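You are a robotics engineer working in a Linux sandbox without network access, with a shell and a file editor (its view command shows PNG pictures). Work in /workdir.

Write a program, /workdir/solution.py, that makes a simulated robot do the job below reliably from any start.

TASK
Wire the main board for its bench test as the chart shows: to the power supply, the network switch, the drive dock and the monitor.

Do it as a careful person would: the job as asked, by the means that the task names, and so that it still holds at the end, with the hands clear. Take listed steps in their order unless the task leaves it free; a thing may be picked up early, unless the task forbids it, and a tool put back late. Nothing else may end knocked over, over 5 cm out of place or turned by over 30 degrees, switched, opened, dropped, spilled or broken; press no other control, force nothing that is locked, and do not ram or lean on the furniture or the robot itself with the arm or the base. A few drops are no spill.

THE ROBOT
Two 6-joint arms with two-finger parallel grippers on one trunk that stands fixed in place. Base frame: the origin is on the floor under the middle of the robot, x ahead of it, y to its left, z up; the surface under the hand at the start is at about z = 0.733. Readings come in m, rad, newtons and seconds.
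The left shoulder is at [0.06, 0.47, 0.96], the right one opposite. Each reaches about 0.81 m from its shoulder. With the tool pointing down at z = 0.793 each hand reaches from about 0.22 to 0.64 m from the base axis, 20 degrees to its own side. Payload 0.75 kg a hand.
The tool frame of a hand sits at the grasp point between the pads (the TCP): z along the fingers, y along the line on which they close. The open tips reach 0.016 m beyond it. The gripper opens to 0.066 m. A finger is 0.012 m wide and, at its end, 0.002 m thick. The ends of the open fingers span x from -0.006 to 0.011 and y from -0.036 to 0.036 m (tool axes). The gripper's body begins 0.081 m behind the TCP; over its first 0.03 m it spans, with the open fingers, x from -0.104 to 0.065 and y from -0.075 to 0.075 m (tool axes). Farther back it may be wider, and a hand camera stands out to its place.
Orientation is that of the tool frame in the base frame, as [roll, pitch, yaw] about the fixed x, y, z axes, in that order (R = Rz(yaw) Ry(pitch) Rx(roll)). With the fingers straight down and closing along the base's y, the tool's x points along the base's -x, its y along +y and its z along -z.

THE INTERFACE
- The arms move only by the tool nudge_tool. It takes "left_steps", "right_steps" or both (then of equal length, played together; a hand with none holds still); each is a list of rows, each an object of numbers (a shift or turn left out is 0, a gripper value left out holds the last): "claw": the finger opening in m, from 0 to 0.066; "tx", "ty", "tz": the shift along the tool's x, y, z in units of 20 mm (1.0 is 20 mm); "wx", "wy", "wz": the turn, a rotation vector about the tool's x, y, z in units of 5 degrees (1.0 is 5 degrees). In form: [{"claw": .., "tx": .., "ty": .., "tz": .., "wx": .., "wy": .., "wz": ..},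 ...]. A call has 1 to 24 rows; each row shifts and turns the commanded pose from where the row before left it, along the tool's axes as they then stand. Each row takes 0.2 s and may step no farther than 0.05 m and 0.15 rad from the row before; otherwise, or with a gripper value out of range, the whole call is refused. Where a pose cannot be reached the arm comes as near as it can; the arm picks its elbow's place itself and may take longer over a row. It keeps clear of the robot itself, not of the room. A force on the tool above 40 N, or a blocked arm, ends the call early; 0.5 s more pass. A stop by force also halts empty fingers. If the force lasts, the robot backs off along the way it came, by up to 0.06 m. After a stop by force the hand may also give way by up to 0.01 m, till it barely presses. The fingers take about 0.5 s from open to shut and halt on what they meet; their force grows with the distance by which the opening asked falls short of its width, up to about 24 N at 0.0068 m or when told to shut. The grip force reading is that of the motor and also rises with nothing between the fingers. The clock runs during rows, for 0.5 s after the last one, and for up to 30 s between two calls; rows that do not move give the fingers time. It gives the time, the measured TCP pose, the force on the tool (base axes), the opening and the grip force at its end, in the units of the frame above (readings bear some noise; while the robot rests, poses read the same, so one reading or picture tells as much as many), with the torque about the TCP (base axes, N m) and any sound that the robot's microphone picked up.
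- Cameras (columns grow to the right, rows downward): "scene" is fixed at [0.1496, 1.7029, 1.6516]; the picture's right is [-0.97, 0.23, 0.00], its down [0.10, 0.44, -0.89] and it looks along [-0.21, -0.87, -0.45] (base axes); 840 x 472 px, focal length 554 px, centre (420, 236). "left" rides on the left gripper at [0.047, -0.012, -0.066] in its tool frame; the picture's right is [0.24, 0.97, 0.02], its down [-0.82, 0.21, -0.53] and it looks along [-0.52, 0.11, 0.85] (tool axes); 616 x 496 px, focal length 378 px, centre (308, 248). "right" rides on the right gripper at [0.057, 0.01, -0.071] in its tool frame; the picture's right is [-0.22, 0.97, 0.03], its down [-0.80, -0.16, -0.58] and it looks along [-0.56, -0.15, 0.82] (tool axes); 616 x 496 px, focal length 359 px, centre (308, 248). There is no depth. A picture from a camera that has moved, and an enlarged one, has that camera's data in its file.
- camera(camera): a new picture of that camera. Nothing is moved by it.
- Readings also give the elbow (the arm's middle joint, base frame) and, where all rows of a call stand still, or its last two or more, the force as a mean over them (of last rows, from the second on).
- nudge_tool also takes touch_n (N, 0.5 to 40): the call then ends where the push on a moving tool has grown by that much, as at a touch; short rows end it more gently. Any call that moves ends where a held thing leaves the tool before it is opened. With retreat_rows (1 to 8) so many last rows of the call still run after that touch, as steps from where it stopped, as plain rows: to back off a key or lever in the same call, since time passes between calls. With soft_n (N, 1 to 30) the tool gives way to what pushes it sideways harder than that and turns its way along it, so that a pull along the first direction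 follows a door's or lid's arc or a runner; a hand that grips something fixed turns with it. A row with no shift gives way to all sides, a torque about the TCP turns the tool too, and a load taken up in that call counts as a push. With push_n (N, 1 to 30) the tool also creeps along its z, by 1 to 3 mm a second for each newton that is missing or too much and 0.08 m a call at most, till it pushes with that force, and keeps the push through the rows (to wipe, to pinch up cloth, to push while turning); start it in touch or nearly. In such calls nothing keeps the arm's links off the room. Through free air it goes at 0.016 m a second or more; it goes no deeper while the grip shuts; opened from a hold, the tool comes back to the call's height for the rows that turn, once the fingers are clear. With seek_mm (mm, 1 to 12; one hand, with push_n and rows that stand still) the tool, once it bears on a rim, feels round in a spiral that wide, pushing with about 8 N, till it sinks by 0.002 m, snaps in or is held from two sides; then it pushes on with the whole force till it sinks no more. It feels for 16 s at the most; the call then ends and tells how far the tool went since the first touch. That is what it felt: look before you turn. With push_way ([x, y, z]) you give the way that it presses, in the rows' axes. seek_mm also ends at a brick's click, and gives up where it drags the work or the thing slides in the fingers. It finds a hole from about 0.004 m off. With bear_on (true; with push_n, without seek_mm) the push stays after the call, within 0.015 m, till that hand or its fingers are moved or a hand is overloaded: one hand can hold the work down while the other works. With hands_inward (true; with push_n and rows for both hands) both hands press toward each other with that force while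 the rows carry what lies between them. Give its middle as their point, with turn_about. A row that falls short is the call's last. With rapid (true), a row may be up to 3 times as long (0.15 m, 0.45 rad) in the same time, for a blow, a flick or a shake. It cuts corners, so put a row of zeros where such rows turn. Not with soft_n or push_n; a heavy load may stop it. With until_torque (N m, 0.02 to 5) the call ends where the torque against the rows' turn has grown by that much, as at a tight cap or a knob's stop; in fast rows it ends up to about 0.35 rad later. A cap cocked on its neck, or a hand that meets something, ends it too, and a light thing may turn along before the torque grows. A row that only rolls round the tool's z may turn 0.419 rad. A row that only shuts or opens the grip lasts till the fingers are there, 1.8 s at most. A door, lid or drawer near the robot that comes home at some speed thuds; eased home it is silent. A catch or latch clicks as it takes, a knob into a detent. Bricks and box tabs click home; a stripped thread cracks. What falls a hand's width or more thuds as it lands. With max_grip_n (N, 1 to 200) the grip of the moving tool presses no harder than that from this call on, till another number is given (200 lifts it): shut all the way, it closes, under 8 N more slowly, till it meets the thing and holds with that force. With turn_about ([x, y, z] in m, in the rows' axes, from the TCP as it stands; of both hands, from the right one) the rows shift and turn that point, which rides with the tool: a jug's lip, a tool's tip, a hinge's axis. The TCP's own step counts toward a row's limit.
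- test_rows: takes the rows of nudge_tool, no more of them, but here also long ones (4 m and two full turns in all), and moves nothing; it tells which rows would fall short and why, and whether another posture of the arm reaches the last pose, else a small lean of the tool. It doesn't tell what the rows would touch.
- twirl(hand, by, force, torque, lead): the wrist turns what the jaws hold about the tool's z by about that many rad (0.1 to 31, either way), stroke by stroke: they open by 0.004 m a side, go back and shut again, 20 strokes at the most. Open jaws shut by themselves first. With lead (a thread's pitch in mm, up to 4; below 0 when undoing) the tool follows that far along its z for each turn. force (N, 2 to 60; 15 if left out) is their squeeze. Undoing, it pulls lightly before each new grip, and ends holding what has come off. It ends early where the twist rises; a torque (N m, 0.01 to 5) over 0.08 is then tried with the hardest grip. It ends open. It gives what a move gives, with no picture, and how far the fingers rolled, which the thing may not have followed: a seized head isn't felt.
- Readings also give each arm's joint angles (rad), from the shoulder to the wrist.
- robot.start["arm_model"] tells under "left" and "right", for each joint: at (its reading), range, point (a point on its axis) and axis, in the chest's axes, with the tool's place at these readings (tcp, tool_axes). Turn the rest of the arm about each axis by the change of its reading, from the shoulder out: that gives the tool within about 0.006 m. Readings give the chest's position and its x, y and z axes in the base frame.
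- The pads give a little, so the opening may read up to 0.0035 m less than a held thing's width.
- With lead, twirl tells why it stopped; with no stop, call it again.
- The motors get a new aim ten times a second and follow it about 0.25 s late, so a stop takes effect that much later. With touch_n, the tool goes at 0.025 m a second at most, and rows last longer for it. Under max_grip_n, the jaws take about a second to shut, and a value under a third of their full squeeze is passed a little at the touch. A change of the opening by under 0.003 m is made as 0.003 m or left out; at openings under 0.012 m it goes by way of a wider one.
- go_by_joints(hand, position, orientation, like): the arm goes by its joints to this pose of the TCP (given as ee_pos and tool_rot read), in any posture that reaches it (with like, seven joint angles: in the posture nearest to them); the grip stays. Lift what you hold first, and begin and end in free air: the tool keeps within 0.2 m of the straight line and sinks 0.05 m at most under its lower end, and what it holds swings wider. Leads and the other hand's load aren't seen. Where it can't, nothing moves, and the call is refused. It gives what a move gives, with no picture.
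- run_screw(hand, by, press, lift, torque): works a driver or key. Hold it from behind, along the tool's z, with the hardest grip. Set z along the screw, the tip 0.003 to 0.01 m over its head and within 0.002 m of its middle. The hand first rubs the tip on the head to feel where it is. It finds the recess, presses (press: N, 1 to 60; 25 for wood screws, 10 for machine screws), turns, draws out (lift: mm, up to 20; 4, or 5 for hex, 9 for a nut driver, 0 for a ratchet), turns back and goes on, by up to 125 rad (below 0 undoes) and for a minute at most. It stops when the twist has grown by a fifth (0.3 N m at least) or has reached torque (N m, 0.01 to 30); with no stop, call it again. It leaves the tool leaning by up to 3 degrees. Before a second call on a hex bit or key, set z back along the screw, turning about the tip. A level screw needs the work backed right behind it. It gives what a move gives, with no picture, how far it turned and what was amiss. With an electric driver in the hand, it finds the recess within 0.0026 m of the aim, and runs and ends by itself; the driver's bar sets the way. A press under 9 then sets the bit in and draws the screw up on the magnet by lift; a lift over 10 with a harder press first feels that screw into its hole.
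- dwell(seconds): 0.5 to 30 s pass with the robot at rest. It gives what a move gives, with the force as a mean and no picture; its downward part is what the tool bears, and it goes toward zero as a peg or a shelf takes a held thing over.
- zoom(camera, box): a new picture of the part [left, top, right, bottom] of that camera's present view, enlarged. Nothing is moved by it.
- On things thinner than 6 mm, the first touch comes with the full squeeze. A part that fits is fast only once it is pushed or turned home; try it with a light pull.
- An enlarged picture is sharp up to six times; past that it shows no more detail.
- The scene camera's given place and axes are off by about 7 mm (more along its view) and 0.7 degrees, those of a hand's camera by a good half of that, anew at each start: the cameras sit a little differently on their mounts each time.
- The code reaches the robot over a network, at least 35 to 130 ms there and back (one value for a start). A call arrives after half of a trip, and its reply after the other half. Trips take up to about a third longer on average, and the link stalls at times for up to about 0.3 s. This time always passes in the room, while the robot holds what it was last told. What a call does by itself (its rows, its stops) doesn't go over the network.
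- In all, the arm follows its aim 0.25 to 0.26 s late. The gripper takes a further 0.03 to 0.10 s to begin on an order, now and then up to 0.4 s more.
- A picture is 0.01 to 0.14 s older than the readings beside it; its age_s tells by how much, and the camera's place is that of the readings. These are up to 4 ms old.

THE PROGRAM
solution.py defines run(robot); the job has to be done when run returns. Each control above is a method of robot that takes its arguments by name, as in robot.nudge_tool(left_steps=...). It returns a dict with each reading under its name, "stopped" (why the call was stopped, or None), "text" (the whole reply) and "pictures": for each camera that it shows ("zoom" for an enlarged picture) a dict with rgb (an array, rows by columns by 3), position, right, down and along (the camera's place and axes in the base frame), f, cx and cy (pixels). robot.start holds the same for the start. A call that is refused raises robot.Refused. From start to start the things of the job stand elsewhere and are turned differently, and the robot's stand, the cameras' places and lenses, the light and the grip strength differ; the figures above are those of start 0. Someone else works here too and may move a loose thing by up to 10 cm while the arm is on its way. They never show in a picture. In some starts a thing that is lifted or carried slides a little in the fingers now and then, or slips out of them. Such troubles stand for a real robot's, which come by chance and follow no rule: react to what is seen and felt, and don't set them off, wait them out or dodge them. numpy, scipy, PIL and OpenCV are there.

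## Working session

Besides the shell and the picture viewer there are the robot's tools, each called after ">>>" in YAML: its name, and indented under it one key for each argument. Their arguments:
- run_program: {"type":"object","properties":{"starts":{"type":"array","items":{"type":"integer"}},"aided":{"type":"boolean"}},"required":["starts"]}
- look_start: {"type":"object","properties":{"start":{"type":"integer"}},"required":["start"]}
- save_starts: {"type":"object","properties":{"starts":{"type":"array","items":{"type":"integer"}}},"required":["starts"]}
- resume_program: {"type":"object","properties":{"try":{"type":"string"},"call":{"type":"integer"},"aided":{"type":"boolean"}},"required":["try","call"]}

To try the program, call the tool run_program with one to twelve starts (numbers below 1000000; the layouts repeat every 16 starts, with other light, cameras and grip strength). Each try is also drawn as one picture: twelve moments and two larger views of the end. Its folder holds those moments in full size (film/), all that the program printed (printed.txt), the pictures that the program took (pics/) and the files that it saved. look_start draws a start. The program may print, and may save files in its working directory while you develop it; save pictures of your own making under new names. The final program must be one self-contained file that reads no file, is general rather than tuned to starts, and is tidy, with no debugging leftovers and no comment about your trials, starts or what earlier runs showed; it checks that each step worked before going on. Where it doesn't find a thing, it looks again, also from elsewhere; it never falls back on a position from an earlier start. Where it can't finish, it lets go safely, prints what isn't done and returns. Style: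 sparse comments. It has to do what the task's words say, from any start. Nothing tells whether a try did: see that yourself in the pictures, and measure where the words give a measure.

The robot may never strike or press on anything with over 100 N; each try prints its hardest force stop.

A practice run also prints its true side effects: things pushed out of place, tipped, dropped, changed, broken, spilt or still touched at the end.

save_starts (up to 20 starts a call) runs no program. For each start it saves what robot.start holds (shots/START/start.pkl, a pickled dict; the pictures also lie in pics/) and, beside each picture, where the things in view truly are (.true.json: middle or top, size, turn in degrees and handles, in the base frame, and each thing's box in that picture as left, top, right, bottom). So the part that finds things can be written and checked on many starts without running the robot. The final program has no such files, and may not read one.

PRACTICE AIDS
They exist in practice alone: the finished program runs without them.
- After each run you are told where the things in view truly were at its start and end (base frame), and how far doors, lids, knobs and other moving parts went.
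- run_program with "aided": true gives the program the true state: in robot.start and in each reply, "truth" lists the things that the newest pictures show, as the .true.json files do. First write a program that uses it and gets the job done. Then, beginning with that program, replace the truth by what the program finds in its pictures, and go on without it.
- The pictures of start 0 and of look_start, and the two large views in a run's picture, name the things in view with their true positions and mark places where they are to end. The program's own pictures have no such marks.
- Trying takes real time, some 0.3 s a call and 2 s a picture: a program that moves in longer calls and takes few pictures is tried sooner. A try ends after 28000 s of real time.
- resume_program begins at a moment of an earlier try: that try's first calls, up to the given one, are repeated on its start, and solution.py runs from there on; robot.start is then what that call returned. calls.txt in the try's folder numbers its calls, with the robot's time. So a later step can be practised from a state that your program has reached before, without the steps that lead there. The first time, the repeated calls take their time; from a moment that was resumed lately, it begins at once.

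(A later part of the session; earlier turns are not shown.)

```bash
cd /workdir && sed -n 1,520p src/50_job.py
```

```text
# ---------------------------------------------------------------- the job

UP = np.array([0.0, 0.0, 1.0])
End = namedtuple("End", "name colour")
Grasp = namedtuple("Grasp", "cost arm grip opening squared")
Hold = namedtuple("Hold", "arm pose force")
ENDS = [End(name, colour) for colour in ("yellow", "blue", "red", "white") for name in ("board", CHART[colour].device)]
# The outer leads have to cross the inner ones to reach the board; they go on top.
CROSSES = {End("board", "red"): "yellow", End("board", "white"): "blue"}
SLIDING = (2, 0.7, 0.05, 0.1, 0.05, 0.5)  # slack of a plug that can only have moved lengthwise
MOUTH = 3.2 * MM  # a tip that is in no deeper than this is not yet guided by its socket


class Setback(Exception):
    """A step did not work; the plug is tried afresh."""


def around(T, xs, ys, zs):
    return apply(T, np.array(list(itertools.product(xs, ys, zs))) * MM)


def raised(T, height):
    return shift(z=height) @ T


def levelled(T):
    return upright(T[:3, 3], heading_of(T))


def apart(A, B):
    return norm(middle_of(A) - middle_of(B))


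def spin(angle):
    return frame(turn([angle, 0, 0]))


def unspun(held):
    """A held plug's frame, turned about its axis so that y lies along the line on which the fingers close."""
    return held @ spin(np.arctan2(held[1, 2], held[1, 1]))


class Job(Bench):
    def __init__(self, robot):
        super().__init__(robot)
        self.refused = robot.Refused
        self.loose = {}  # where the plug for each socket was last seen lying
        self.ajar = {}  # pose, against its socket, of a plug that sticks there but is not home
        self.homes, self.trails = {}, {}  # where each device stood at first, and the way that it slid
        self.tries, self.shifted = Counter(), Counter()
        self.carrier = self.held = self.pressing = None
        self.unseen = 0.0  # how far the device being pushed has gone since it was last seen
        self.chance = np.random.default_rng(0)

    # ------------------------------------------------------------ moving about

    def gap_to_other(self, arm, T, opening, its_pose=None):
        other = arm.other
        its_pose = other.pose if its_pose is None else its_pose
        if norm(its_pose[:3, 3] - T[:3, 3]) > 0.5:
            return 0.2
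        mine = ((arm.body(T, opening), 0), (arm.forearm(T), 0.04))
        its = ((other.body(its_pose, other.width), 0), (other.forearm(its_pose), 0.04))
        return min(cKDTree(a).query(b)[0].min() - ra - rb for a, ra in mine for b, rb in its)

    def gap(self, arm, T, opening):
        body = arm.body(T, opening)
        if arm is self.carrier:
            body = np.vstack([body, around(T @ self.held, (12, -40), (-8, 8), (-6,))])
        return min(self.clearance(body).min(), self.clearance(arm.forearm(T)).min() - 0.035)

    def path(self, arm, poses, step):
        postures = [arm.kin.joints(T) for T in [arm.pose, *poses]]
        return [arm.kin.forward(q) for a, b in itertools.pairwise(postures) for q in arm.kin.route(a, b, step)]

    def travel(self, arm, goal, step=0.025):
        """Goes to the goal, by a higher or nearer way if the straight one passes something too closely."""
        def lifted(T, height, back):
            return shift(-back, 0, max(0, self.table + height - T[2, 3])) @ T

        best = (-1, None)
        for height, back in ((0, 0), (0.1, 0.02), (0.14, 0.04), (0.1, 0.08), (0.19, 0.04), (0.19, 0.1), (0.26, 0.08)):
            way = [lifted(arm.pose, height, back), lifted(goal, height, back), goal] if height else [goal]
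            gaps = [min(self.gap(arm, T, arm.width), self.gap_to_other(arm, T, arm.width))
                    for T in [arm.pose, *self.path(arm, way, 0.03)]]
            best = max(best, (min(gaps), way), key=lambda item: item[0])
            if min(gaps) > min(0.018, gaps[0] - 0.002, gaps[-1] - 0.002):
                break
        if height:  #D
            note("travel", arm.hand, height, back, best[0] / MM)  #D
        if arm is self.carrier:
            self.tow(arm, best[1])
        elif not arm.move(*best[1], step=step):
            raise Setback("the arm was stopped on its way")

    def tow(self, arm, poses):
        """Moves a held plug in short stretches; the soft arm falls behind at once if a lead is caught."""
        for T in self.path(arm, poses, 0.022):
            start = arm.pose
            if not arm.move(T, step=0.012, free=False):
                raise Setback("the arm was stopped on its way")
            if norm((T - arm.pose)[:2, 3]) > 0.003:  #D
                note("  tow", (T - arm.pose)[:3, 3] / MM, (T - start)[:3, 3] / MM)  #D
            if norm((T - arm.pose)[:2, 3]) > 0.006:
                arm.move(start, free=False)
                raise Setback("a lead is caught")

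    def rest(self, arm):
        goal = viewpoint(arm, *REST)
        if norm(arm.pose[:3, 3] - goal[:3, 3]) > 0.03:
            self.travel(arm, goal, 0.035)
        if not arm.command_known:
            with suppress(arm.robot.Refused):
                arm.jump(goal)

    # ------------------------------------------------------------ looking

    def overlook(self, arm, point, heading, pitch, distance):
        """Takes a picture with the point in the part of the view that the fingers leave free."""
        R = tool_turn(heading, pitch)
        ray = arm.mount[:3, :3] @ [0, -0.25, 0.97]
        T = frame(R, point - R @ (arm.mount[:3, 3] + distance * ray))
        opening = arm.width if arm is self.carrier else OPEN
        for _ in range(40):
            far = arm.kin.stretch(T) > 0.85
            if not (far and arm.strain(T) > 4) and self.gap(arm, T, opening) > 0.02:
                break
            T = shift(-0.007, 0.007 * SIDE[arm.hand] * far, 0.005) @ T
        self.rest(arm.other)
        self.travel(arm, T)
        if arm.width < opening - 0.004:
            arm.claw(opening)
        return arm.look()

    def nearer_arm(self, point):
        return self.arms[int(point[1] < 0)]

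    def loose_ends(self, colour):
        ends = [end for end in ENDS if end.colour == colour and end not in self.plugged and end not in self.ajar]
        return sorted(ends, key=lambda end: self.socket(*end)[1, 3])

    def allot(self, colour, plugs):
        """Gives each loose plug of a lead its socket, so that the lead does not cross itself."""
        ends = self.loose_ends(colour)
        plugs = plugs[:len(ends)]
        if len(plugs) < len(ends):
            return False
        left = np.cross(UP, sum(T[:3, 0] for T in plugs) + (0.3, 0, 0))
        self.loose.update(zip(ends, sorted(plugs, key=lambda T: apply(T, (-0.06, 0, 0)) @ left)))
        return True

    def find_plug(self, end):
        known = self.loose.get(end)
        near = apply(self.socket(*end), (-0.12, 0, -0.04)) if known is None else middle_of(known)
        spots = [apply(self.socket(*e), (-back, side, -0.04)) for e in ENDS if e.name != "board" or e in CROSSES
                 for back, side in ((0.06, 0), (0.18, 0.06), (0.18, -0.06))]
        spots.sort(key=lambda spot: norm(spot - near))
        spots, visited, views, doubtful = [near, near, *spots], [], [], []
        for k in range(16):
            hints = [p for p in map(middle_of, doubtful)
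                     if norm(p - near) < 0.15 and all(norm(p - spot) > 0.02 for spot in visited)]
            spot = hints[0] if hints else spots.pop(0)
            visited.append(spot)
            arm = self.nearer_arm(spot)
            heading = -SIDE[arm.hand] * (10, 40, -15)[(k + self.tries[end] - 1) % 3] * DEG
            views.append(self.overlook(arm, spot, heading, 0, 0.24))
            plugs, doubtful = self.loose_plugs(views, end.colour)
            if self.allot(end.colour, plugs):
                return self.loose[end]
            if any(k > 5 or (known is not None and apart(T, known) < 0.012) for T in plugs):
                break
        if not plugs:
            raise Setback("its plug was not found")
        self.loose[end] = min(plugs, key=lambda T: norm(middle_of(T) - near))
        return self.loose[end]

    def find_panel(self, arm, name):
        """Looks for a device that is not where it was."""
        last = self.panels[name]
        for side, distance in ((0, 0.3), (0.09, 0.3), (-0.09, 0.3), (0, 0.38)):
            heading = np.clip(heading_of(last), -0.6, 0.6)
            view = self.overlook(arm, apply(last, (0, side, 0)), heading, 25 * DEG, distance)
            fit = search_panel(view, name, self.table, heading_of(last) + np.array([0, 15, -15, 30, -30]) * DEG)
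            if fit:
                self.panels[name] = self.standing(self.in_room(view, fit[0]))
                note("found again", name, mmdeg(offset(last, self.panels[name])))  #D
                return
        raise Setback(f"the {name} was not found")

    def measure_panel(self, view, name):
        """Fits a panel that is about where it was. Returns the number of its marks that were seen."""
        guess, slack = self.in_view(view, self.standing(self.panels[name])), (20, 20, 2, 0.4, 0.4, 5)
        fit = fit_panel(view, name, guess, 12, slack) or fit_panel(view, name, guess, 26, slack)
        if not fit:
            return 0
        note("  panel", len(fit[1]), mmdeg(offset(self.standing(self.panels[name]), self.in_room(view, fit[0]))))  #D
        self.panels[name] = self.in_room(view, fit[0])
        return len(fit[1])

    def follow_panel(self, view, name, along, turning):
        """Updates a panel, mostly hidden by the hand, that stayed or else went along with the hand."""
        last = levelled(self.panels[name])
        fits = [fit_panel(view, name, self.in_view(view, frame(p=d) @ last), 4, (3, 3, 0.3, 0.3, 0.3, turning), 2)
                for d in [(0, 0, 0), (*along[:2], 0)][:1 + (norm(along) > 0.0015)]]
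        fit = max(filter(None, fits), key=lambda fit: len(fit[1]), default=None)
        if fit:
            self.panels[name] = self.in_room(view, fit[0])
        self.marks = len(fit[1]) if fit else 0  #D
        return bool(fit)

    def see_held(self, view, colour, slack, rear_only=False):
        """The plug's pose in the hand, or None if it is not seen there."""
        arm = view.arm
        if arm.width < 0.6 * CHART[colour].body[1] * MM:
            raise Setback("the plug slipped out of the fingers")
        guess = unspun(self.held) if colour == "red" else self.held
        T, quality = fit_plug(view, colour, self.in_view(view, arm.pose @ guess), slack, self.scale,
                              rear_only=rear_only, gripped=True)
        self.quality = quality  #D
        return inv(arm.pose) @ self.in_room(view, T) @ inv(guess) @ self.held if quality > 0.4 else None

    def measure_held(self, view, colour):
        held = self.see_held(view, colour, (4, 1, 4, 0.7, 8, 0.7))
        if held is None:
            raise Setback("the plug is not seen in the fingers")
        note("  in hand", self.quality, mmdeg(offset(self.held, held)))  #D
        self.held = held

    def marks_in_sight(self, arm, name, plug):
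        """Corners of a panel's marks that the fingers and the plugs leave in sight, with the held plug at this pose."""
        marks = panel_image(name, 0.5)[2]
        corners = [(0, y + a * w, z + b * h) for y, z, w, h in marks for a in (-1.2, 0, 1.2) for b in (-0.8, 0.8)]
        points = apply(self.panels[name], np.array(corners) * MM * self.scale)
        camera = plug @ inv(self.held) @ arm.mount
        hidden = behind_fingers(arm.mount, arm.width, apply(inv(camera), points))
        hidden |= ~arm.lens.inside(arm.lens.project(inv(camera), points))
        rays = points + np.linspace(0, 0.9, 30)[:, None, None] * (camera[:3, 3] - points)
        for T in [plug] + [self.socket(*end) for end in self.plugged]:
            x, y, z = abs(np.moveaxis(apply(inv(T @ shift(-0.015)), rays), -1, 0)) / MM
            hidden |= ((x < 16) & (y < 10) & (z < 7) | (x < 70) & (y < 5) & (z < 6)).any(axis=0)
        return points.reshape(-1, 6, 3)[~hidden.reshape(-1, 6).any(axis=1)]

    def close_up(self, arm, end):
        plug, socket = arm.pose @ self.held, self.socket(*end)
        marks = sorted(self.marks_in_sight(arm, end.name, plug), key=lambda mark: norm(mark[2] - socket[:3, 3]))
        return arm.look(np.vstack([around(plug, (-42, 0), (-12, 12), (0,)), around(socket, (0,), (-55, 55), (-38, 25)),
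                                   *marks[:9]]), 10)

    # ------------------------------------------------------------ choosing

    def in_the_way(self, end, plug):
        """How much a lying plug would be shut in by this end's plug and lead, once they are plugged in."""
        x, y, _ = apply(inv(self.socket(*end)), middle_of(plug)) / MM
        return ramp(abs(y) - np.interp(-x, (70, 95, 140, 170), (52, 32, 28, -10)), 10, -10)

    def next_end(self, limit):
        def trouble(end):
            others = [T for other, T in self.loose.items() if other != end]
            low, high = sorted((self.socket(*end)[1, 3], self.loose.get(end, self.socket(*end))[1, 3]))
            return (3 * sum(self.in_the_way(end, T) for T in others) + sum(low < T[1, 3] < high for T in others)
                    + 30 * any(other.colour == CROSSES.get(end) for other in todo) + 2 * (self.tries[end] // 3))

        todo = [end for end in ENDS if end not in self.plugged and self.tries[end] < limit]
        return min(todo, key=trouble, default=None)

    def grip_on(self, colour, pitch, skew=0.0):
        """The tool's pose in the frame of a plug that it holds by the sides."""
        R = tool_turn(skew, pitch)
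        height = 1.5 + 5 * np.sin(abs(pitch)) - CHART[colour].body[2] * self.scale / 2
        back = (17 + 4 * ramp(pitch, 18 * DEG, 8 * DEG)) * self.scale
        return frame(R, np.array([-back, 0, height]) * MM - R @ FINGERTIP)

    def grasps(self, colour, plug):
        width = CHART[colour].body[1] * MM * self.scale
        options = []
        for arm, pitch, skew in itertools.product(self.arms, range(-10, 50, 5), (0, 15, -15, 30, -30)):
            grip = self.grip_on(colour, pitch * DEG, skew * DEG)
            T, opening = plug @ grip, width + 0.011 + 0.0003 * abs(skew)
            cost = arm.strain(T) + abs(skew) / 8 + ((pitch - 20) / 15) ** 2
            if cost < np.inf and arm.strain(raised(T, 0.06)) < np.inf and (T @ arm.mount)[2, 3] > self.table + 0.028:
                gap = min(self.gap(arm, raised(T, height), opening) for height in (0, 0.02, 0.04))
                if gap > 0.001:
                    cost += 3 * ramp(gap, 0.01, 0)
                    options.append(Grasp(cost, arm, grip, opening, self.grip_on(colour, pitch * DEG)))
        return sorted(options, key=lambda grasp: grasp.cost)[:30]

    def plugging_cost(self, arm, end, grip):
        socket = self.socket(*end)
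        gap = self.gap(arm, socket @ grip, CHART[end.colour].body[1] * MM + 0.006)
        cost = arm.strain(socket @ shift(0.008) @ grip) + 0.5 * arm.strain(socket @ shift(-0.045) @ grip)
        if end.name != "board":
            cost += min(arm.strain(socket @ shift(0.07) @ grip), 8) / 2
        return cost + 3 * ramp(gap, 0.008, 0) if gap > 0.001 else np.inf

    def best_spin(self, arm, end, grip):
        """The round plug goes in any way round, so the hand may lean to its own side. Returns cost and angle."""
        angles = -SIDE[arm.hand] * np.arange(0, 46 if end.colour == "red" else 1, 15) * DEG
        return min((self.plugging_cost(arm, end, spin(angle) @ grip) + 5 * abs(angle), angle) for angle in angles)

    def lying(self, colour, point, heading):
        return upright((*point[:2], self.table + CHART[colour].body[2] / 2 * MM * self.scale), heading)

    def crowding(self, end, place, sockets):
        nearest = min((apart(place, T) for other, T in self.loose.items() if other != end), default=1)
        room = self.clearance(around(place, (10, -15), (0,), (12,))).min()
        return (5 * ramp(nearest, 0.06, 0.03) + 10 * ramp(room, 0.025, 0.005)
                + 6 * sum(self.in_the_way(other, place) for other in sockets if other != end))

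    def plans_to_plug(self, end, plug):
        """Grasps that serve for plugging in, and those with a place from which the plug is taken anew."""
        grasps = self.grasps(end.colour, plug)
        plans = [(g.cost + self.best_spin(g.arm, end, g.squared)[0], g, None) for g in grasps]
        if end not in self.ajar and all(plan[0] > 7 for plan in plans):
            socket = self.socket(*end)
            finals = [(arm, self.grip_on(end.colour, p * DEG)) for arm in self.arms for p in range(5, 50, 5)]
            finals = [(self.best_spin(arm, end, grip)[0], arm, grip) for arm, grip in finals]
            for back, side, swing in itertools.product((0.07, 0.1, 0.13), (0, 0.03, -0.03), (0, 0.3, -0.3)):
                place = self.lying(end.colour, apply(socket, (-back, side, 0)), heading_of(socket) + swing)
                then = min(cost + arm.strain(place @ grip) for cost, arm, grip in finals) + abs(swing)
                then += 5 * apart(place, plug) + self.crowding(end, place, self.plugged) + 5 * (1 + self.shifted[end])
                plans += [(g.cost + g.arm.strain(place @ g.squared) + then, g, place) for g in grasps[:6]]
        return plans

    def plans_to_clear(self, end, plug):
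        """Grasps with a place where the plug is out of the way of the other leads."""
        grasps, plans = self.grasps(end.colour, plug)[:6], []
        outward = self.socket(CHART[end.colour].device if end in CROSSES else end.name, end.colour)[1, 3]
        for back, side in itertools.product((0, 0.025, 0.05, 0.075), np.arange(-0.12, 0.121, 0.012)):
            place = self.lying(end.colour, plug[:2, 3] + (-back, side), heading_of(plug) / 2)
            cost = self.crowding(end, place, set(ENDS) - set(CROSSES) | self.plugged)
            cost += 25 * apart(place, plug) + 20 * abs(place[1, 3] - outward)
            plans += [(g.cost + g.arm.strain(place @ g.squared) + cost, g, place) for g in grasps]
        return plans

    def choose(self, end, plans):
        """The cheapest plan; after failures, others get their turn."""
        spread = 2 * max(0, self.tries[end] - 2)
        cost, grasp, place = min(plans, key=lambda plan: plan[0] + spread * self.chance.random(),
                                 default=(np.inf, None, None))
        if cost == np.inf:
            raise Setback("the plug lies where it cannot be taken")
        note("plan", grasp.arm.hand, "cost", cost, "pitch", np.arccos(-grasp.grip[2, 2]) / DEG,  #D
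             "open", grasp.opening / MM, "place " + xyh(place) if place is not None else "")  #D
        return grasp, place

    # ------------------------------------------------------------ taking and laying down

    def refit_lying(self, arm, colour, plug):
        """The pose of a lying plug from close by, without its roll, which the closing fingers undo."""
        view, s = arm.look(around(plug, (-50, 20), (-22, 22), (0,))), self.scale
        slack = (5, 5, 5, 0.1 if colour == "red" else 6, 5, 8)
        mask = colour_masks(view, self.mat_colour(view))[colour]
        fits = [fit_plug(view, colour, self.in_view(view, plug), slack, s, 4, mask=mask)]
        if fits[0][1] < 0.85:
            fits.append(fit_tilted(view, scaled(view.pose, 1 / s), self.table / s, colour, mask, scaled(plug, 1 / s), s))
            fits.append(fit_plug(view, colour, fits[1][0], slack, s, mask=mask))
        T, quality = max(fits, key=lambda fit: fit[1])
        found = self.in_room(view, T)
        note("  lying", quality, mmdeg(offset(plug, found)))  #D
        if quality < 0.45:
            raise Setback("the plug is no longer where it was seen")
        middle, flat = middle_of(found), found[2, 2] > np.cos(4 * DEG)
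        above = middle[2] - self.lying(colour, middle, 0)[2, 3] if flat else foot_of(colour, found, s) - self.table
        if above < 0.003 * flat:
            ray = middle - view.pose[:3, 3]
            middle = middle - ray * (above - np.clip(above / 2, -0.0005, 0.0005)) / ray[2]
        pitch = 0 if flat else -np.arcsin(found[2, 0])
        return upright(middle, heading_of(found)) @ frame(turn([0, pitch, 0])) @ shift(15 * MM)

    def hover(self, grasp, plug):
        self.rest(grasp.arm.other)
        grasp.arm.claw(grasp.opening)
        self.travel(grasp.arm, raised(plug @ grasp.grip, 0.07))
        grasp.arm.move(raised(plug @ grasp.grip, 0.04))

    def close_on(self, grasp, colour, plug):
        arm = grasp.arm
        arm.settle(plug @ grasp.grip, 1.2 * MM, 3)
        note("  down", mmdeg(offset(plug, arm.pose @ inv(grasp.grip))))  #D
        if arm.pose[2, 3] - (plug @ grasp.grip)[2, 3] > 0.0045:
            raise Setback("the fingers did not get down beside the plug")
        arm.claw(0)
        across = apply(inv(arm.pose), middle_of(plug)) * (1, 0, 1)
        axis = (arm.pose[:3, :3].T @ plug[:3, 0]) * (1, 0, 1)
        axis /= norm(axis)
        self.carrier = arm
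        self.held = frame(np.c_[axis, (0, 1, 0), np.cross(axis, (0, 1, 0))], across) @ shift(15 * MM)
        note("  width", arm.width / MM - CHART[colour].body[1] * self.scale)  #D
        if not -2.3 < arm.width / MM - CHART[colour].body[1] * self.scale < 0.5:
            raise Setback("the fingers did not close on the plug's sides")

    def pick(self, end, planner):
        """Finds and lifts the plug. Returns the arm and, unless it can be plugged in like this, a place for it."""
        plug = self.find_plug(end)
        for _ in range(3):
            grasp, place = self.choose(end, planner(end, plug))
            self.hover(grasp, plug)
            before, plug = plug, self.refit_lying(grasp.arm, end.colour, plug)
            if apart(before, plug) < 0.012 and norm(offset(before, plug)[3:]) < 10 * DEG:
                break
        arm = grasp.arm
        for _ in range(3):
            arm.settle(raised(plug @ grasp.grip, 0.017), 1.5 * MM)
            before, plug = plug, self.refit_lying(arm, end.colour, plug)
            if apart(before, plug) < 0.003:
                break
        self.close_on(grasp, end.colour, plug)
        arm.move(raised(arm.pose, 0.03), step=0.01)
        self.measure_held(arm.look(around(arm.pose @ self.held, (-45, 10), (-15, 15), (0,))), end.colour)
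        return arm, place

    def carry(self, arm, goal):
        """Brings the held plug over a pose, above the leads that are already plugged in."""
        height = self.table + 0.078
        plug = arm.pose @ self.held
        if plug[2, 3] < height - 0.01:
            self.travel(arm, raised(plug, height - plug[2, 3]) @ shift(-0.015) @ inv(self.held))
        self.travel(arm, raised(goal, max(0, height - goal[2, 3])) @ inv(self.held))

    def lay_down(self, arm, place):
        arm.move(raised(place, 0.012) @ inv(self.held), step=0.012, free=False)
        arm.settle(place @ inv(self.held), 1.5 * MM, 2)
        self.let_go(arm, 0.028 if self.gap(arm, arm.pose, arm.width + 0.028) > 0.002 else 0.011)

    def let_go(self, arm, play=0.011):
        arm.claw(min(OPEN, arm.width + play))
        self.carrier = None
        clear = raised(arm.pose @ shift(z=-0.012), 0.015)
        arm.move(clear, raised(clear @ shift(z=-0.02), max(0.02, self.table + 0.07 - clear[2, 3])), step=0.01)

    # ------------------------------------------------------------ holding a device

    def plan_hold(self, arm, end, busy):
        """A pose in which this arm presses the device down while the other one works at the poses busy."""
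        name, sockets = end.name, sockets_of(end.name)
        if name == "board":
            spots = [(15, y, 54.5) for colour, y in sockets.items() if colour != end.colour]
            spots += [(48, y, 31) for y in (-108, -56, 0, 56, 108)]
        else:
            spots = [(x, y, PANELS[name].size[2]) for x in (20, 38) for y in (-30, 0, 30)]
        options = []
        for (x, y, z), swing, pitch, roll in itertools.product(spots, (0, 20, -20, -40), (25, 40, 50, 60),
                                                               range(-135, 136, 45)):
            point = apply(self.panels[name], np.array([x, y, z - SOCKET_Z]) * MM * self.scale)
            out = point - arm.kin.shoulder
            R = tool_turn(np.arctan2(out[1], out[0]) + SIDE[arm.hand] * swing * DEG, pitch * DEG)
            R = R @ turn([0, 0, roll * DEG])
            T = frame(R, point - R @ FINGERTIP + abs(5 * MM * R[2, 0]) * UP)
            cost = arm.strain(raised(T, -0.015)) + arm.strain(raised(T, 0.04)) / 2
            options.append((cost + abs(y - sockets[end.colour]) / 40 + pitch / 40 + abs(roll) / 150 + (z < 40), T))
        for cost, T in sorted(options, key=lambda item: item[0]):
            if cost > 12:
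                break
            body = arm.body(T, 0)
            body = body[np.linalg.norm(body - apply(T, FINGERTIP), axis=1) > 0.03]
            if self.clearance(body).min() > 0.004 and all(
                    self.gap_to_other(arm, raised(T, height), 0, pose) > 0.02 for pose in busy for height in (0, 0.03)):
                note("hold", cost, apply(inv(self.panels[name]) @ T, FINGERTIP) / MM, arm.posture(T))  #D
                return T
        return None

    def hold(self, arm, T):
        arm.claw(0)
        self.travel(arm, raised(T, 0.03) @ shift(z=-0.06), 0.03)
        self.pressing = Hold(arm, T, 0.0)
        arm.move(raised(T, 0.03))
        arm.settle(raised(T, 0.008), 2 * MM, 2)
        force = 0.0
        for _ in range(14):
            height = arm.pose[2, 3] - T[2, 3] - 0.004
            more = arm.bear(raised(T, height), -force * UP, -UP)
            if more is None or height < -0.016 or force + more > 22:
                break
            force = max(0, force + more)
        note("  pressing", force, more, mmdeg(offset(T, arm.pose)), arm.force)  #D
        self.pressing = Hold(arm, raised(T, height), force)

    def brace(self, pull):
        """Leans the holding hand against the push on its device."""
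        if self.pressing and norm(pull) > 1:
            arm, T, force = self.pressing
            arm.bear(T, (pull / 21 - UP) * force, -UP)
            note("  brace", norm(pull), (arm.pose - T)[:3, 3] / MM, arm.force)  #D

    def end_hold(self):
        if self.pressing:
            (arm, T, _), self.pressing = self.pressing, None
            arm.move(raised(T, 0.03), raised(T, 0.03) @ shift(z=-0.06), step=0.012)
            with suppress(Setback):
                self.rest(arm)

    # ------------------------------------------------------------ plugging in

    def lookouts(self, arm, end):
        """Poses for the held plug, in front of its socket, from which much of the panel is seen; the best first."""
        socket, options, chosen = levelled(self.socket(*end)), [], []
        for back, side, up in itertools.product((40, 55, 70), range(-45, 46, 15), (20, 34, 48, 60)):
            plug = socket @ shift(-back * MM, side * MM, up * MM)
            y = apply(inv(socket), self.marks_in_sight(arm, end.name, plug))[:, 2, 1] / MM
            worth = min(len(y), 16) + min(y.max(initial=0), 45) / 10 + min(-y.min(initial=0), 45) / 10
            options.append((arm.strain(plug @ inv(self.held)) + abs(side) / 20 + abs(up - 34) / 15 - worth, plug))
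        for _, plug in sorted(options, key=lambda item: item[0]):
            if all(apart(plug, other) > 0.025 for other in chosen):
                chosen.append(plug)
        return chosen[:3]

    def approach(self, arm, end):
        """Brings the plug in front of its socket and measures where the device stands now."""
        for goal in self.lookouts(arm, end):
            if apart(goal, arm.pose @ self.held) > 0.06:
                self.carry(arm, goal)
            if apart(goal, arm.pose @ self.held) > 0.008:
                self.tow(arm, [goal @ inv(self.held)])
            note("  lookout", mmdeg(self.seat(arm, end))[:3], len(self.marks_in_sight(arm, end.name, arm.pose @ self.held)))  #D
            view = arm.look()
            self.measure_held(view, end.colour)
            if self.measure_panel(view, end.name):
                self.tow(arm, [levelled(self.socket(*end)) @ shift(-0.045, 0, 0.02) @ inv(self.held)])
```

```bash
cd /workdir && sed -n 520,829p src/50_job.py
```

```text
                self.tow(arm, [levelled(self.socket(*end)) @ shift(-0.045, 0, 0.02) @ inv(self.held)])
                return
        raise Setback(f"the {end.name} is no longer where it was")

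    def seat(self, arm, end):
        """Where the held plug stands against its place at home in the socket."""
        return offset(levelled(self.socket(*end)), arm.pose @ self.held)

    def tip_of(self, end):
        return CHART[end.colour].tip * MM * self.scale

    def line_up(self, arm, end, gaps):
        tip = self.tip_of(end)
        for k in range(14):
            gap = gaps.pop(0) if gaps else 0.004 - 0.0012 * (k % 2)
            start = arm.pose
            if not arm.move(levelled(self.socket(*end)) @ shift(-tip - gap) @ inv(self.held), step=0.007):
                break
            view = self.close_up(arm, end)
            if not self.follow_panel(view, end.name, (arm.pose - start)[:2, 3] * (gap < 0.02 and not k), 1):
                self.measure_panel(view, end.name)
            if gap > 0.01:
                self.measure_held(view, end.colour)
            else:
                now = self.see_held(view, end.colour, SLIDING, True)
                if now is None or apart(now, self.held) > 0.002:
                    note("  moved in hand", self.quality, now is None or mmdeg(offset(self.held, now)))  #D
                    gaps = [0.011]
            miss = offset(levelled(self.socket(*end)), arm.pose @ self.held @ shift(tip))
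            note("  line", self.quality, self.marks, mmdeg(miss))  #D
            lined_up = miss[0] > -0.006 and abs(miss[1:3]).max() < 1.2 * MM and norm(miss[3:]) < 2 * DEG
            if (lined_up and not gaps) or miss[0] > 1.5 * MM:
                return
        raise Setback("the plug could not be lined up")

    def lean(self, arm, end, aim, force, way, wiggle=False):
        """One step with the plug at its socket. Returns the force that was lacking and the plug's new depth."""
        start, depth = arm.pose @ self.held, self.seat(arm, end)[0]
        more = arm.bear(aim @ shift(depth) @ inv(self.held), force, way, [3 * UP, -3 * UP] if wiggle else [])
        view = self.close_up(arm, end)
        along = (arm.pose @ self.held - start)[:2, 3]
        if self.follow_panel(view, end.name, along, 3):
            self.unseen = 0.0
        else:
            self.unseen += norm(along)
            if not self.pressing and depth > -0.005:
                self.panels[end.name] = shift(*along) @ self.panels[end.name]
        if self.unseen > 0.04:
            raise Setback(f"the {end.name} is out of sight")
        now = self.see_held(view, end.colour, SLIDING, True)
        slip = 0 if now is None else offset(self.held, now)[0]
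        note("  %s %.0f" % ("f" if way @ aim[:3, 0] > 0.99 else "pull", force @ way + (more or 0)),  #D
             (aim[:3, :3].T @ arm.force).round().astype(int), self.quality, self.marks,  #D
             mmdeg(self.seat(arm, end))[[0, 1, 2, 4, 5]],  #D
             "dev", mmdeg(offset(self.homes[end.name], self.panels[end.name]))[[0, 1, 5]],  #D
             "slip", slip / MM, "side", force @ aim[:3, 1])  #D
        return more, self.seat(arm, end)[0] + slip * (norm(force) > 14)

    def centring(self, arm, end, across):
        """Builds up the force across the socket that moves a plug stuck in its mouth to the middle."""
        miss = self.seat(arm, end)[1:3]
        return np.clip(0.9 * across - np.sign(miss) * ramp(abs(miss), 0.1 * MM, 0.8 * MM), (-5, -3), (5, 3))

    def enter(self, arm, end):
        """Feels the tip into the socket with a light push. False if it stays on the rim."""
        tip, first = self.tip_of(end), levelled(self.socket(*end))
        force, across, self.unseen = 0.0, np.zeros(2), 0.0
        for _ in range(11):
            socket = levelled(self.socket(*end))
            x, y, z = self.seat(arm, end)[:3] + (tip, 0, 0)
            if abs(y) > 3 * MM or abs(z) > 3.5 * MM:
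                return False
            if x > 2.2 * MM or apart(first, socket) > 0.005:
                break
            if x > -0.8 * MM:
                force, across = force + 1.0, self.centring(arm, end, across)
            aim = socket @ shift(max(0.8 * MM, 0.6 * MM - x))
            if self.lean(arm, end, aim, socket[:3, :3] @ (force, *across), socket[:3, 0])[0] is None:
                break
        x, y = self.seat(arm, end)[:2]
        return x + tip > 1.2 * MM and abs(y) < 1.2 * MM

    def steering(self, name, force):
        """How hard, up to 1, a sliding device's socket has to go left for its back to meet the rail squarely."""
        back, free = offset(self.mat, self.panels[name] @ shift(0.125)), ramp(force, 13, 9)
        outside = np.sign(back[1]) * ramp(abs(back[1]) - self.mat_half, -0.055, -0.025)
        askew = back[5] / DEG + 20 * free * outside
        return np.sign(askew) * ramp(abs(askew) - 5 * free, 3, 10)

    def push_home(self, arm, end):
        """Pushes until the plug snaps in, following the device if it slides. False if it jams in the mouth."""
        tip, first = self.tip_of(end), levelled(self.socket(*end))
        force, across, step, stuck, snapped, sliding = 2.0, np.zeros(2), 0.0015, 0, False, False
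        for _ in range(150):
            socket, start = levelled(self.socket(*end)), arm.pose @ self.held
            self.trails[end.name].append(levelled(self.panels[end.name]))
            sliding |= apart(first, socket) > 0.004 and not self.pressing and end.name != "board"
            steer = self.steering(end.name, force) if sliding and not snapped else 0
            aim = socket @ upright((step * (1 - 0.9 * abs(steer)), 0.004 * steer, 0), -0.033 * steer)
            push = socket[:3, :3] @ (force, across[0] + max(3, 0.25 * force) * steer, across[1])
            self.brace(-np.clip(force - 12, 0, 11) * socket[:3, 0])
            more, depth = self.lean(arm, end, aim, push, socket[:3, 0], stuck > 0.5 and force > 7 and not snapped)
            if snapped or (depth > -0.8 * MM and force > 24):
                return True
            snapped = "snap" in arm.reply["text"] + arm.other.reply["text"]
            if more is None or force + more > 38:
                break
            if depth + tip < MOUTH + MM and abs(self.seat(arm, end)[1]) > 2.5 * MM or depth + tip < MOUTH and force > 22:
                return False
            progress = apart(start, arm.pose @ self.held)
            stuck = ramp(progress, 1.2 * MM, 0.4 * MM)
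            force = max(1.5, force + 0.8 * more + 1.6 * stuck)
            across = self.centring(arm, end, across) if stuck > 0.5 and depth + tip < MOUTH + MM else across / 2
            step = min(1.5 * progress + 0.5 * MM, 5 * MM)
        if not snapped and depth < -1.1 * MM:
            raise Setback("the plug did not go home")
        return True

    def astray(self, name, panel):
        """How far a device is from where it stood; 1 is out of place."""
        d = offset(self.homes[name] @ shift(0.065), panel @ shift(0.065))
        return max(norm(d[:2]) / 0.05, abs(d[5]) / (30 * DEG))

    def worst_reach(self, end):
        """The cost of the hardest socket still free on this end's device, should it slide a little farther."""
        grips = [(arm, shift(0.008), pitch * DEG) for arm in self.arms for pitch in (20, 30, 40)]
        return max((min(self.best_spin(arm, other, T @ self.grip_on(other.colour, pitch))[0] for arm, T, pitch in grips)
                    for other in set(ENDS) - self.plugged - {end} if other.name == end.name), default=0)

    def draw_back(self, arm, end):
        """Brings a device that has slid too far back along its trail, by a light pull. False if the plug came loose."""
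        name, trail, force = end.name, self.trails[end.name], 0.0
        to_socket = inv(self.panels[name]) @ self.socket(*end)
        for _ in range(110 * (self.astray(name, self.panels[name]) > 0.8 or self.worst_reach(end) > 6)):
            panel = levelled(self.panels[name])
            while len(trail) > 1 and (norm(offset(panel @ to_socket, trail[-1] @ to_socket)[:2]) < 0.015
                                      or self.astray(name, trail[-1]) > self.astray(name, panel)):
                trail.pop()
            d = offset(panel @ to_socket, trail[-1] @ to_socket) * (1, 1, 0, 0, 0, 1)
            if norm(d[:3]) < 0.005 or (self.astray(name, panel) < 0.6 and self.worst_reach(end) < 3):
                break
            way = panel[:3, :3] @ d[:3] / norm(d[:3])
            step = np.clip(d * 0.004 / norm(d[:3]), -0.035, 0.035)
            more, depth = self.lean(arm, end, moved(panel @ to_socket, step), force * way, way)
            if "pop" in arm.reply["text"] or depth < -3 * MM:
                return False
            if more is None or force + more > 15:
                break
            force = max(0, force + 0.8 * more)
        return True

    def plug_in(self, arm, end):
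        started = self.ajar.pop(end, None) is not None
        if not started:
            self.held = self.held @ spin(-self.best_spin(arm, end, inv(self.held))[1])
            self.approach(arm, end)
        busy = [self.socket(*end) @ shift(x) @ inv(self.held) for x in (-0.035, 0.008)] + [arm.pose]
        hold = self.plan_hold(arm.other, end, busy)
        if hold is not None:
            self.hold(arm.other, hold)
        for k in range(5):
            if k or not started:
                self.line_up(arm, end, [0.011] if k else [0.025, 0.011])
                started = self.enter(arm, end)
            if started and self.push_home(arm, end):
                break
            arm.relax()
        else:
            raise Setback("the plug met the rim of its socket")
        arm.relax()
        self.end_hold()
        if not self.draw_back(arm, end) and not self.push_home(arm, end):
            raise Setback("the plug came out again")
        self.plugged.add(end)
        self.loose.pop(end, None)
        arm.relax()
        self.let_go(arm)

    # ------------------------------------------------------------ the order of work

    def put_away(self, end):
        """After a setback: leaves the held plug in its socket or lays it down, and clears both hands."""
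        if arm := self.carrier:
            arm.relax()
            self.end_hold()
            plug, seat = arm.pose @ self.held, self.seat(arm, end)
            if seat[0] + self.tip_of(end) > MOUTH and norm(seat[1:3]) < 3 * MM:
                self.ajar[end] = shift(seat[0])
                self.let_go(arm)
            elif arm.width > 0.004 and plug[2, 3] > self.table + 0.02:
                if self.clearance(plug[:3, 3]) < 0.025:
                    arm.move(plug @ shift(-0.03) @ inv(self.held), step=0.005, free=False)
                    plug = arm.pose @ self.held
                self.held = unspun(self.held)
                places = [self.lying(end.colour, apply(plug, (-back, side, 0)), heading_of(plug))
                          for back in (0, 0.03, 0.06) for side in (0, 0.025, -0.025, 0.05, -0.05)]
                before = self.loose.get(end, plug)
                plug = min(places, key=lambda T: self.crowding(end, T, self.plugged) + 40 * apart(T, plug)
                           + 30 * apart(T, before) + min(arm.strain(T @ inv(self.held)), 20))
                arm.move(raised(plug, 0.06) @ inv(self.held), step=0.012, free=False)
                self.lay_down(arm, plug)
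            else:
                self.let_go(arm)
            self.loose[end] = self.lying(end.colour, plug[:3, 3], heading_of(plug))
        self.end_hold()
        for arm in self.arms:
            if arm.pose[2, 3] < self.table + 0.07:
                arm.move(raised(arm.pose, self.table + 0.09 - arm.pose[2, 3]), step=0.012)

    def attempt(self, end):
        blockers = [other for other, T in self.loose.items() if other != end and other not in self.ajar
                    and self.shifted[other] < 3 and self.in_the_way(end, T) > 0.4]
        clearing = bool(blockers) and end not in self.ajar
        end = blockers[0] if clearing else end
        (self.shifted if clearing else self.tries)[end] += 1
        note("=====", "clear" if clearing else "", *end)  #D
        try:
            for arm in self.arms:
                if not arm.command_known:
                    self.rest(arm)
            if self.tries[end] > 1 and not clearing and self.inspect(end):
                return
            if end in self.ajar:
                plug = levelled(self.socket(*end)) @ self.ajar[end]
                grasp, place = self.choose(end, self.plans_to_plug(end, plug))
                self.hover(grasp, plug)
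                self.measure_panel(grasp.arm.look(), end.name)
                self.close_on(grasp, end.colour, levelled(self.socket(*end)) @ self.ajar[end])
                arm = grasp.arm
                self.measure_held(self.close_up(arm, end), end.colour)
            else:
                arm, place = self.pick(end, self.plans_to_clear if clearing else self.plans_to_plug)
            if place is None:
                self.plug_in(arm, end)
            else:
                self.carry(arm, place)
                self.lay_down(arm, place)
                self.loose[end] = place
                self.shifted[end] += not clearing
        except (Setback, self.refused):
            note("SETBACK", traceback.format_exc().splitlines()[-1].split(": ", 1)[-1])  #D
            self.put_away(end)

    def inspect(self, end):
        """Looks where the device stands and what is in its socket. True if the plug is home."""
        arm = self.nearer_arm(self.socket(*end)[:3, 3])
        for swing in (0, 15, -15):
            socket = self.socket(*end)
            view = self.overlook(arm, apply(socket, (-0.01, 0, 0)), heading_of(socket) + swing * DEG, 12 * DEG, 0.2)
            if self.measure_panel(view, end.name):
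                break
            self.find_panel(arm, end.name)
        else:
            raise Setback(f"the {end.name} was not seen")
        socket = levelled(self.socket(*end))
        view = arm.look(around(socket, (-55, 5), (-20, 20), (0,)))

        def best_fit(guesses, slack, rear_only):
            T, quality = max((fit_plug(view, end.colour, self.in_view(view, socket @ guess), slack, rear_only=rear_only)
                              for guess in guesses), key=lambda fit: fit[1])
            note("inspect", *end, quality, mmdeg(offset(socket, self.in_room(view, T))))  #D
            return inv(socket) @ self.in_room(view, T) if quality > 0.45 else None

        self.plugged.discard(end)
        self.ajar.pop(end, None)
        straight = best_fit([shift(x) for x in (0, -0.005, -0.01)], (3, 1, 0.05, 0.1, 0.05, 2), True)
        if straight is not None and straight[0, 3] > -2 * MM:
            self.plugged.add(end)
            self.loose.pop(end, None)
            return True
        drooping = [frame(turn([0, -droop, swing])) @ shift(x) for x in (-0.004, -0.008) for droop in (0, 0.15, 0.3)
                    for swing in (0, 0.15, -0.15)]
        for T in (straight, best_fit(drooping, (3, 1, 1, 2, 4, 5), False)):
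            if T is not None:
                self.ajar[end] = T
        return False

    def work(self):
        if not self.survey():
            raise Setback("not found: " + ", ".join(sorted(set(PANELS) - set(self.panels))))
        self.find_mat()
        self.homes = dict(self.panels)
        self.trails = {name: [T @ shift(-0.025), T] for name, T in self.panels.items()}
        for colour in CHART:
            self.allot(colour, self.loose_plugs(self.views, colour)[0])
        for limit in (5, 7, 9):
            while end := self.next_end(limit):
                self.attempt(end)
            for end in sorted(self.plugged | set(self.ajar), key=lambda end: self.socket(*end)[1, 3]):
                try:
                    self.inspect(end)
                except Setback as setback:
                    print(f"Not checked: the {end.colour} plug at the {end.name}, because {setback}.")
            if len(self.plugged) == len(ENDS):
                break


def run(robot):
    job = Job(robot)
    try:
        job.work()
    except (Setback, robot.Refused) as trouble:
        print("Stopped:", trouble)
    for arm in job.arms:
        with suppress(Setback, robot.Refused):
            job.rest(arm)
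    for end in ENDS:
        if end not in job.plugged:
            print(f"Not done: the {end.colour} lead is not plugged into the {end.name}.")
    note("PLUGGED", len(job.plugged), dict(job.tries).values())  #D
```

```bash
cd /workdir && cat src/40_bench.py && cat dev/build.sh dev/r.sh && cat dev/s.py && ls -d */ runs/* 2>/dev/null | tail -50
```

```text
# ---------------------------------------------------------------- what stands and lies on the bench

# Viewpoints of the left hand, mirrored for the right: x, y, z, heading, pitch.
SURVEY = [(0.38, 0.46, 0.93, -42, 22), (0.33, 0.36, 0.93, -7, 10), (0.29, 0.24, 0.92, -7, 34),
          (0.33, 0.20, 0.93, -7, 8), (0.37, 0.16, 0.92, 40, 28), (0.33, 0.05, 0.93, -7, 8),
          (0.36, 0.10, 0.90, -40, 28), (0.30, 0.02, 0.90, -7, 36)]
REST = (0.30, 0.42, 0.99, 0, 0)
Sighting = namedtuple("Sighting", "view name pose weight")


def viewpoint(arm, x, y, z, heading, pitch):
    side = SIDE[arm.hand]
    return frame(tool_turn(side * heading * DEG, pitch * DEG), (x, side * y, z))


class Bench:
    def __init__(self, robot):
        self.arms = [Arm(robot, hand) for hand in SIDE]
        self.arms[0].other, self.arms[1].other = self.arms[::-1]
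        self.table, self.scale = 0.733, 1.0
        self.panels, self.tips, self.views, self.sightings = {}, {}, [], []
        self.mat = self.mat_half = None
        self.plugged = set()

    def in_view(self, view, T):
        return scaled(inv(view.pose) @ T, 1 / self.scale)

    def in_room(self, view, T):
        return view.pose @ scaled(T, self.scale)

    def standing(self, T):
        return upright((*T[:2, 3], self.table + SOCKET_Z * MM * self.scale), heading_of(T))

    def socket(self, name, colour):
        return self.panels[name] @ shift(y=sockets_of(name)[colour] * MM * self.scale)

    def faces(self, view, name):
        T = self.in_view(view, self.panels[name])
        return view.inside(view.project(T, (0, 0, 0))) and T[:3, 0] @ T[:3, 3] > 0.5 * norm(T[:3, 3])

    def find_panels(self, views):
        views = sorted(views, key=lambda view: -view.pose[2, 2])
        for swing in (0, 20, -20, 40, -40):
            for view in views:
                for name in set(PANELS) - set(self.panels):
                    ahead = np.arctan2(view.pose[1, 2], view.pose[0, 2])
                    fit = search_panel(view, name, self.table, [ahead + swing * DEG])
                    if fit:
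                        self.panels[name] = self.standing(self.in_room(view, fit[0]))

    def sight_panels(self):
        known = {(s.view, s.name) for s in self.sightings}
        for view, (name, panel) in itertools.product(self.views, self.panels.items()):
            if (view, name) not in known and self.faces(view, name):
                if fit := search_panel(view, name, self.table, [heading_of(panel)]):
                    J = view.jacobian(*fit[:2]).reshape(-1, 6)
                    scatter = np.diag([0.0004 + 0.002 * fit[0][2, 3]] * 3 + [0.003] * 3) ** 2
                    weight = np.linalg.inv(np.linalg.cholesky(0.25 ** 2 * np.linalg.inv(J.T @ J) + scatter))
                    self.sightings.append(Sighting(view, name, fit[0], weight))

    def find_fingers(self, arm, views):
        bright = np.percentile([view.rgb.max(axis=2) for view in views], 80, axis=0).astype(np.float32)
        T, quality = fit_fingers(arm.lens, bright, inv(arm.given_mount), OPEN)
        if quality > 0.6:
            self.tips[arm] = apply(T, FINGERTIP)

    def calibrate(self):
        """Fits the arms' errors, the table's height, the scale and the panels' places to all sightings."""
        names = list(self.panels)
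        usual = np.r_[[0.02] * 3, [0.04] * 3, 0.02, [0.005] * 3, [0.007] * 3]

        def misfit(x):
            self.arms[0].errors, self.arms[1].errors = x[:26].reshape(2, 13) * usual
            self.table, self.scale = x[26:28]
            for name, (px, py, heading) in zip(names, x[28:].reshape(-1, 3)):
                self.panels[name] = self.standing(upright((px, py, 0), heading))
            for view in self.views:
                view.pose = view.arm.true_pose(view.q) @ view.arm.mount
            seen = [s.weight @ offset(s.pose, self.in_view(s.view, self.panels[s.name])) for s in self.sightings]
            seen = [e / (1 + (norm(e) / 5) ** 2) ** 0.4 for e in seen]
            tips = [(apply(arm.mount, tip) - FINGERTIP) / (0.3 * MM) for arm, tip in self.tips.items()]
            return np.concatenate([x[:26], [(self.scale - 1) / 0.1], *tips, *seen])

        places = [(*T[:2, 3], heading_of(T)) for T in self.panels.values()]
        misfit(least_squares(misfit, np.r_[np.zeros(26), self.table, self.scale, np.ravel(places)],
                             x_scale="jac", max_nfev=60, ftol=1e-5).x)

    def survey(self):
        """Looks over the bench, again from elsewhere if a device is missed or none is seen by both hands."""
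        for arm in self.arms:
            arm.jump(viewpoint(arm, *REST))
        for change in ((0, 0, 0, 0, 0), (-0.04, 0.1, 0, 12, 0), (-0.02, 0.05, 0.02, -15, 5)):
            views = []
            for arm in self.arms:
                for spot in SURVEY:
                    arm.move(viewpoint(arm, *np.add(spot, change)), step=0.03)
                    views.append(arm.look())
                self.find_fingers(arm, views[-len(SURVEY):])
                arm.move(viewpoint(arm, *REST), step=0.03)
            self.views += views
            self.find_panels(views)
            for _ in range(2 * bool(self.panels)):
                self.sight_panels()
                self.calibrate()
                self.find_panels(views)
            note("survey", self.table / MM, self.scale * 100, Counter(s.view.arm.hand[0] + s.name for s in self.sightings).most_common(), len(self.tips))  #D
            note({name: xyh(T) for name, T in self.panels.items()})  #D
            if len(self.panels) == len(PANELS) < len({(s.view.arm, s.name) for s in self.sightings}):
                break
        return len(self.panels) == len(PANELS)

    def find_mat(self):
        """Finds the mat, along whose back the rail runs, by the bare wood at its sides."""
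        x, y = np.arange(0.3, 0.5, 0.004)[:, None], np.arange(-0.7, 0.7, 0.002)
        spots = np.dstack(np.broadcast_arrays(x, y, self.table))
        wood, seen = 0, 1e-3
        for view in self.views:
            uv = view.project(inv(view.pose), spots)
            rgb = (sample(view.rgb, uv) + 12) / (self.mat_colour(view) + 12)
            lit = view.inside(uv) & (rgb.max(axis=2) > 0.6)
            wood, seen = wood + lit * ramp(rgb[..., 0] / rgb[..., 2], 1.6, 2.4), seen + lit
        outer = [apply(self.panels[name], (0.065, 0, 0)) for name in ("supply", "monitor")]
        options = []
        for slope in np.arange(-0.3, 0.3, 0.01):
            profile = np.mean([np.interp(y + slope * at, y, row) for at, row in zip(x, wood / seen)], axis=0)
            rise = np.convolve(profile, [1] * 6 + [0] + [-1] * 6, "same")
            edges = [side * rise * (abs(y + slope * p[0] - p[1] - 0.05 * side) < 0.09) for side, p in zip((1, -1), outer)]
            options.append((sum(map(max, edges)), np.arctan(slope), *y[np.argmax(edges, axis=1)]))
        _, heading, left, right = max(options)
        self.mat, self.mat_half = upright((0, (left + right) / 2, 0), heading), (left - right) / 2 * np.cos(heading)
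        note("mat", _, xyh(self.mat), self.mat_half / MM)  #D

    def clearance(self, points):
        """Distance of each point from the nearest device or plugged-in plug; below 0 inside it."""
        gaps = []
        for name, panel in self.panels.items():
            x, y, z = np.moveaxis(apply(inv(panel), points) / (MM * self.scale), -1, 0)
            boxes = [(*box, 0) for box in SOLIDS[name]]
            boxes += [(-48, 0, middle, CHART[colour].body[1] / 2, SOCKET_Z + 7, SOCKET_Z - 7)
                      for colour, middle in sockets_of(name).items() if (name, colour) in self.plugged]
            for front, back, middle, half, top, bottom in boxes:
                d = np.stack([np.maximum(front - x, x - back), abs(y - middle) - half,
                              np.maximum(z + SOCKET_Z - top, bottom - SOCKET_Z - z)])
                gaps.append(np.linalg.norm(np.maximum(d, 0), axis=0) + np.minimum(d.max(axis=0), 0))
        return np.min(gaps, axis=0) * MM * self.scale

    def in_sight(self, view, points):
        rays = points + np.linspace(0, 0.8, 25)[:, None, None] * (view.pose[:3, 3] - points)
        return self.clearance(rays).min(axis=0, initial=1) > 0

    def mat_colour(self, view):
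        spots = np.vstack([apply(panel, [(x, y, 0) for x in np.arange(-0.25, 0, 0.012)
                                         for y in np.linspace(-0.5, 0.5, 12) * PANELS[name].size[1] * MM])
                           for name, panel in self.panels.items()])
        spots[:, 2] = self.table
        uv = view.project(inv(view.pose), spots)
        uv = uv[view.inside(uv) & self.in_sight(view, spots)].astype(int)
        rgb = view.rgb[uv[:, 1], uv[:, 0]] if len(uv) > 30 else view.rgb[:200:4, ::4].reshape(-1, 3)
        return np.median(rgb[rgb.max(axis=1) >= 0.6 * np.percentile(rgb.max(axis=1), 75)], axis=0)

    def loose_plugs(self, views, colour):
        """The plugs of a colour that lie on the table in these views, the surest first, and doubtful ones."""
        def allowed(points):
            x, y, _ = apply(inv(self.mat), points * s).T
            return (x < back) & (abs(y) < self.mat_half + 0.08) & self.in_sight(view, points * s)

        s, seen = self.scale, []
        back = max(offset(self.mat, panel)[0] for panel in self.panels.values()) + 0.06
        for view in views:
            if colour not in view.plugs:
                mask = colour_masks(view, self.mat_colour(view))[colour]
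                view.plugs[colour] = lying_plugs(view, scaled(view.pose, 1 / s), self.table / s, colour, mask, allowed,
                                                 tilted=view not in self.views)
            seen += [(max(quality - 0.45, 0.01), scaled(T, s)) for T, quality in view.plugs[colour]]
        plugs = []
        for weight, T in sorted(seen, key=lambda item: -item[0]):
            same = [plug for plug in plugs if norm(middle_of(plug[1]) - middle_of(T)) < 0.013]
            if not same:
                plugs.append([weight, T])
            elif T[:3, 0] @ same[0][1][:3, 0] > 0.9:
                same[0][0] += weight
        note(colour, [("%.2f" % w, xyh(T)) for w, T in plugs])  #D
        plugs.sort(key=lambda item: -item[0])
        return [T for weight, T in plugs if weight > 0.12], [T for weight, T in plugs if weight <= 0.12]
#!/bin/bash
# build.sh [experiment]  -> debug build ; build.sh final
cd /workdir
if [ "$1" = final ]; then cat src/*.py | grep -v '#D$' > solution.py
else cat src/*.py $1 dev/debug.py > solution.py; fi
python3 -m py_compile solution.py && wc -l solution.py
#!/bin/bash
tr -s ' ' < /workdir/runs/$1/notes.txt | sed 's/\[ /[/g; s/ \]/]/g' | awk -v a=$2 -v b=$3 '$1>=a&&$1<=b' | cut -c1-${4:-110}
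#!/usr/bin/env python3
# one line per attempt
import sys,re
for d in sys.argv[1:]:
    print('##',d); out=[]; cur=None; insp=[]
    def flush():
        global cur
        if cur: print(' '.join(f'{k}:{v}' if k not in('h','plan','end') else str(v) for k,v in cur.items()))
        cur=None
    for l in open(f'/workdir/runs/{d}/notes.txt'):
        l=' '.join(l.split()).replace('[ ','[').replace(' ]',']'); w=l.split()
        if len(w)<2: continue
        k=w[1]
        if k=='=====': flush(); cur={'h':w[0]+' '+'-'.join(w[2:])}
        elif k=='inspect' and cur and 'plan' not in cur and 'end' not in cur and 'home' not in cur:
            cur['i']=f'{w[4]}/{w[5][1:]}'
            if float(w[4])>.45 and float(w[5][1:])>-2: cur['home']=1
        elif k=='inspect': flush(); insp.append(f'{w[3][0]}{w[2][:2]} {w[4]} {w[5][1:]}')
        elif k in('PLUGGED','cpu') or not w[0].isdigit() or k=='Traceback': flush(); k=='cpu' or print(l[:150])
        elif cur is None:
            if k in('!','found','REFUSED'): print(l[:100])
        elif k=='plan': cur['plan']=w[2][0].upper()+w[6][:-3]+'/'+w[4][:-1]+('>' if 'place' in l else '')
        elif k in('red','yellow','blue','white'): cur['looks']=cur.get('looks',0)+1
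        elif k=='line': cur['line']=cur.get('line',0)+1
        elif k in('f','pull'):
            n=int(cur.get(k,'0x').split('x')[0])+1; g=re.findall(r'\[([^\]]*)\]',l)
            cur[k]=f"{n}x{w[2]}N d{g[1].split()[0]} dev[{' '.join('%.0f'%float(x) for x in g[2].split())}]"
        elif k=='pressing': cur['hold']=w[2][:-3]
        elif k=='found': cur['found']=' '.join(w[3:6])
        elif k=='moved': cur['moved']=cur.get('moved',0)+1
        elif k=='!': cur['!']=cur.get('!','')+l.split('!')[1].replace(' heard:','')[:45]
        elif k in('SETBACK','REFUSED'): cur['end']=cur.get('end','')+f'@{w[0]} '+' '.join(w[1:])[:70]
    flush(); print(' | '.join(insp[-9:]))
runs/
runs/002_start1
runs/003_start0
runs/004_start0
runs/005_start0
runs/005_start1
runs/005_start10
runs/005_start11
runs/005_start2
runs/005_start3
runs/005_start4
runs/005_start5
runs/005_start6
runs/005_start7
runs/005_start8
runs/005_start9
runs/006_start13
runs/007_start0
runs/007_start1
runs/008_start1
runs/008_start4
runs/008_start6
runs/009_start1
runs/009_start4
runs/009_start6
runs/010_start0
runs/011_start0
runs/012_start0
runs/013_start0
runs/014_start0
runs/014_start1
runs/015_start1
runs/016_start1
runs/017_start1
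runs/018_start2
runs/018_start3
runs/018_start4
runs/018_start5
runs/018_start7
runs/018_start8
runs/019_start4
runs/020_start4
runs/021_start4
runs/022_start4
runs/022_start8
runs/023_start4
shots/
src/
start0/
v/
```

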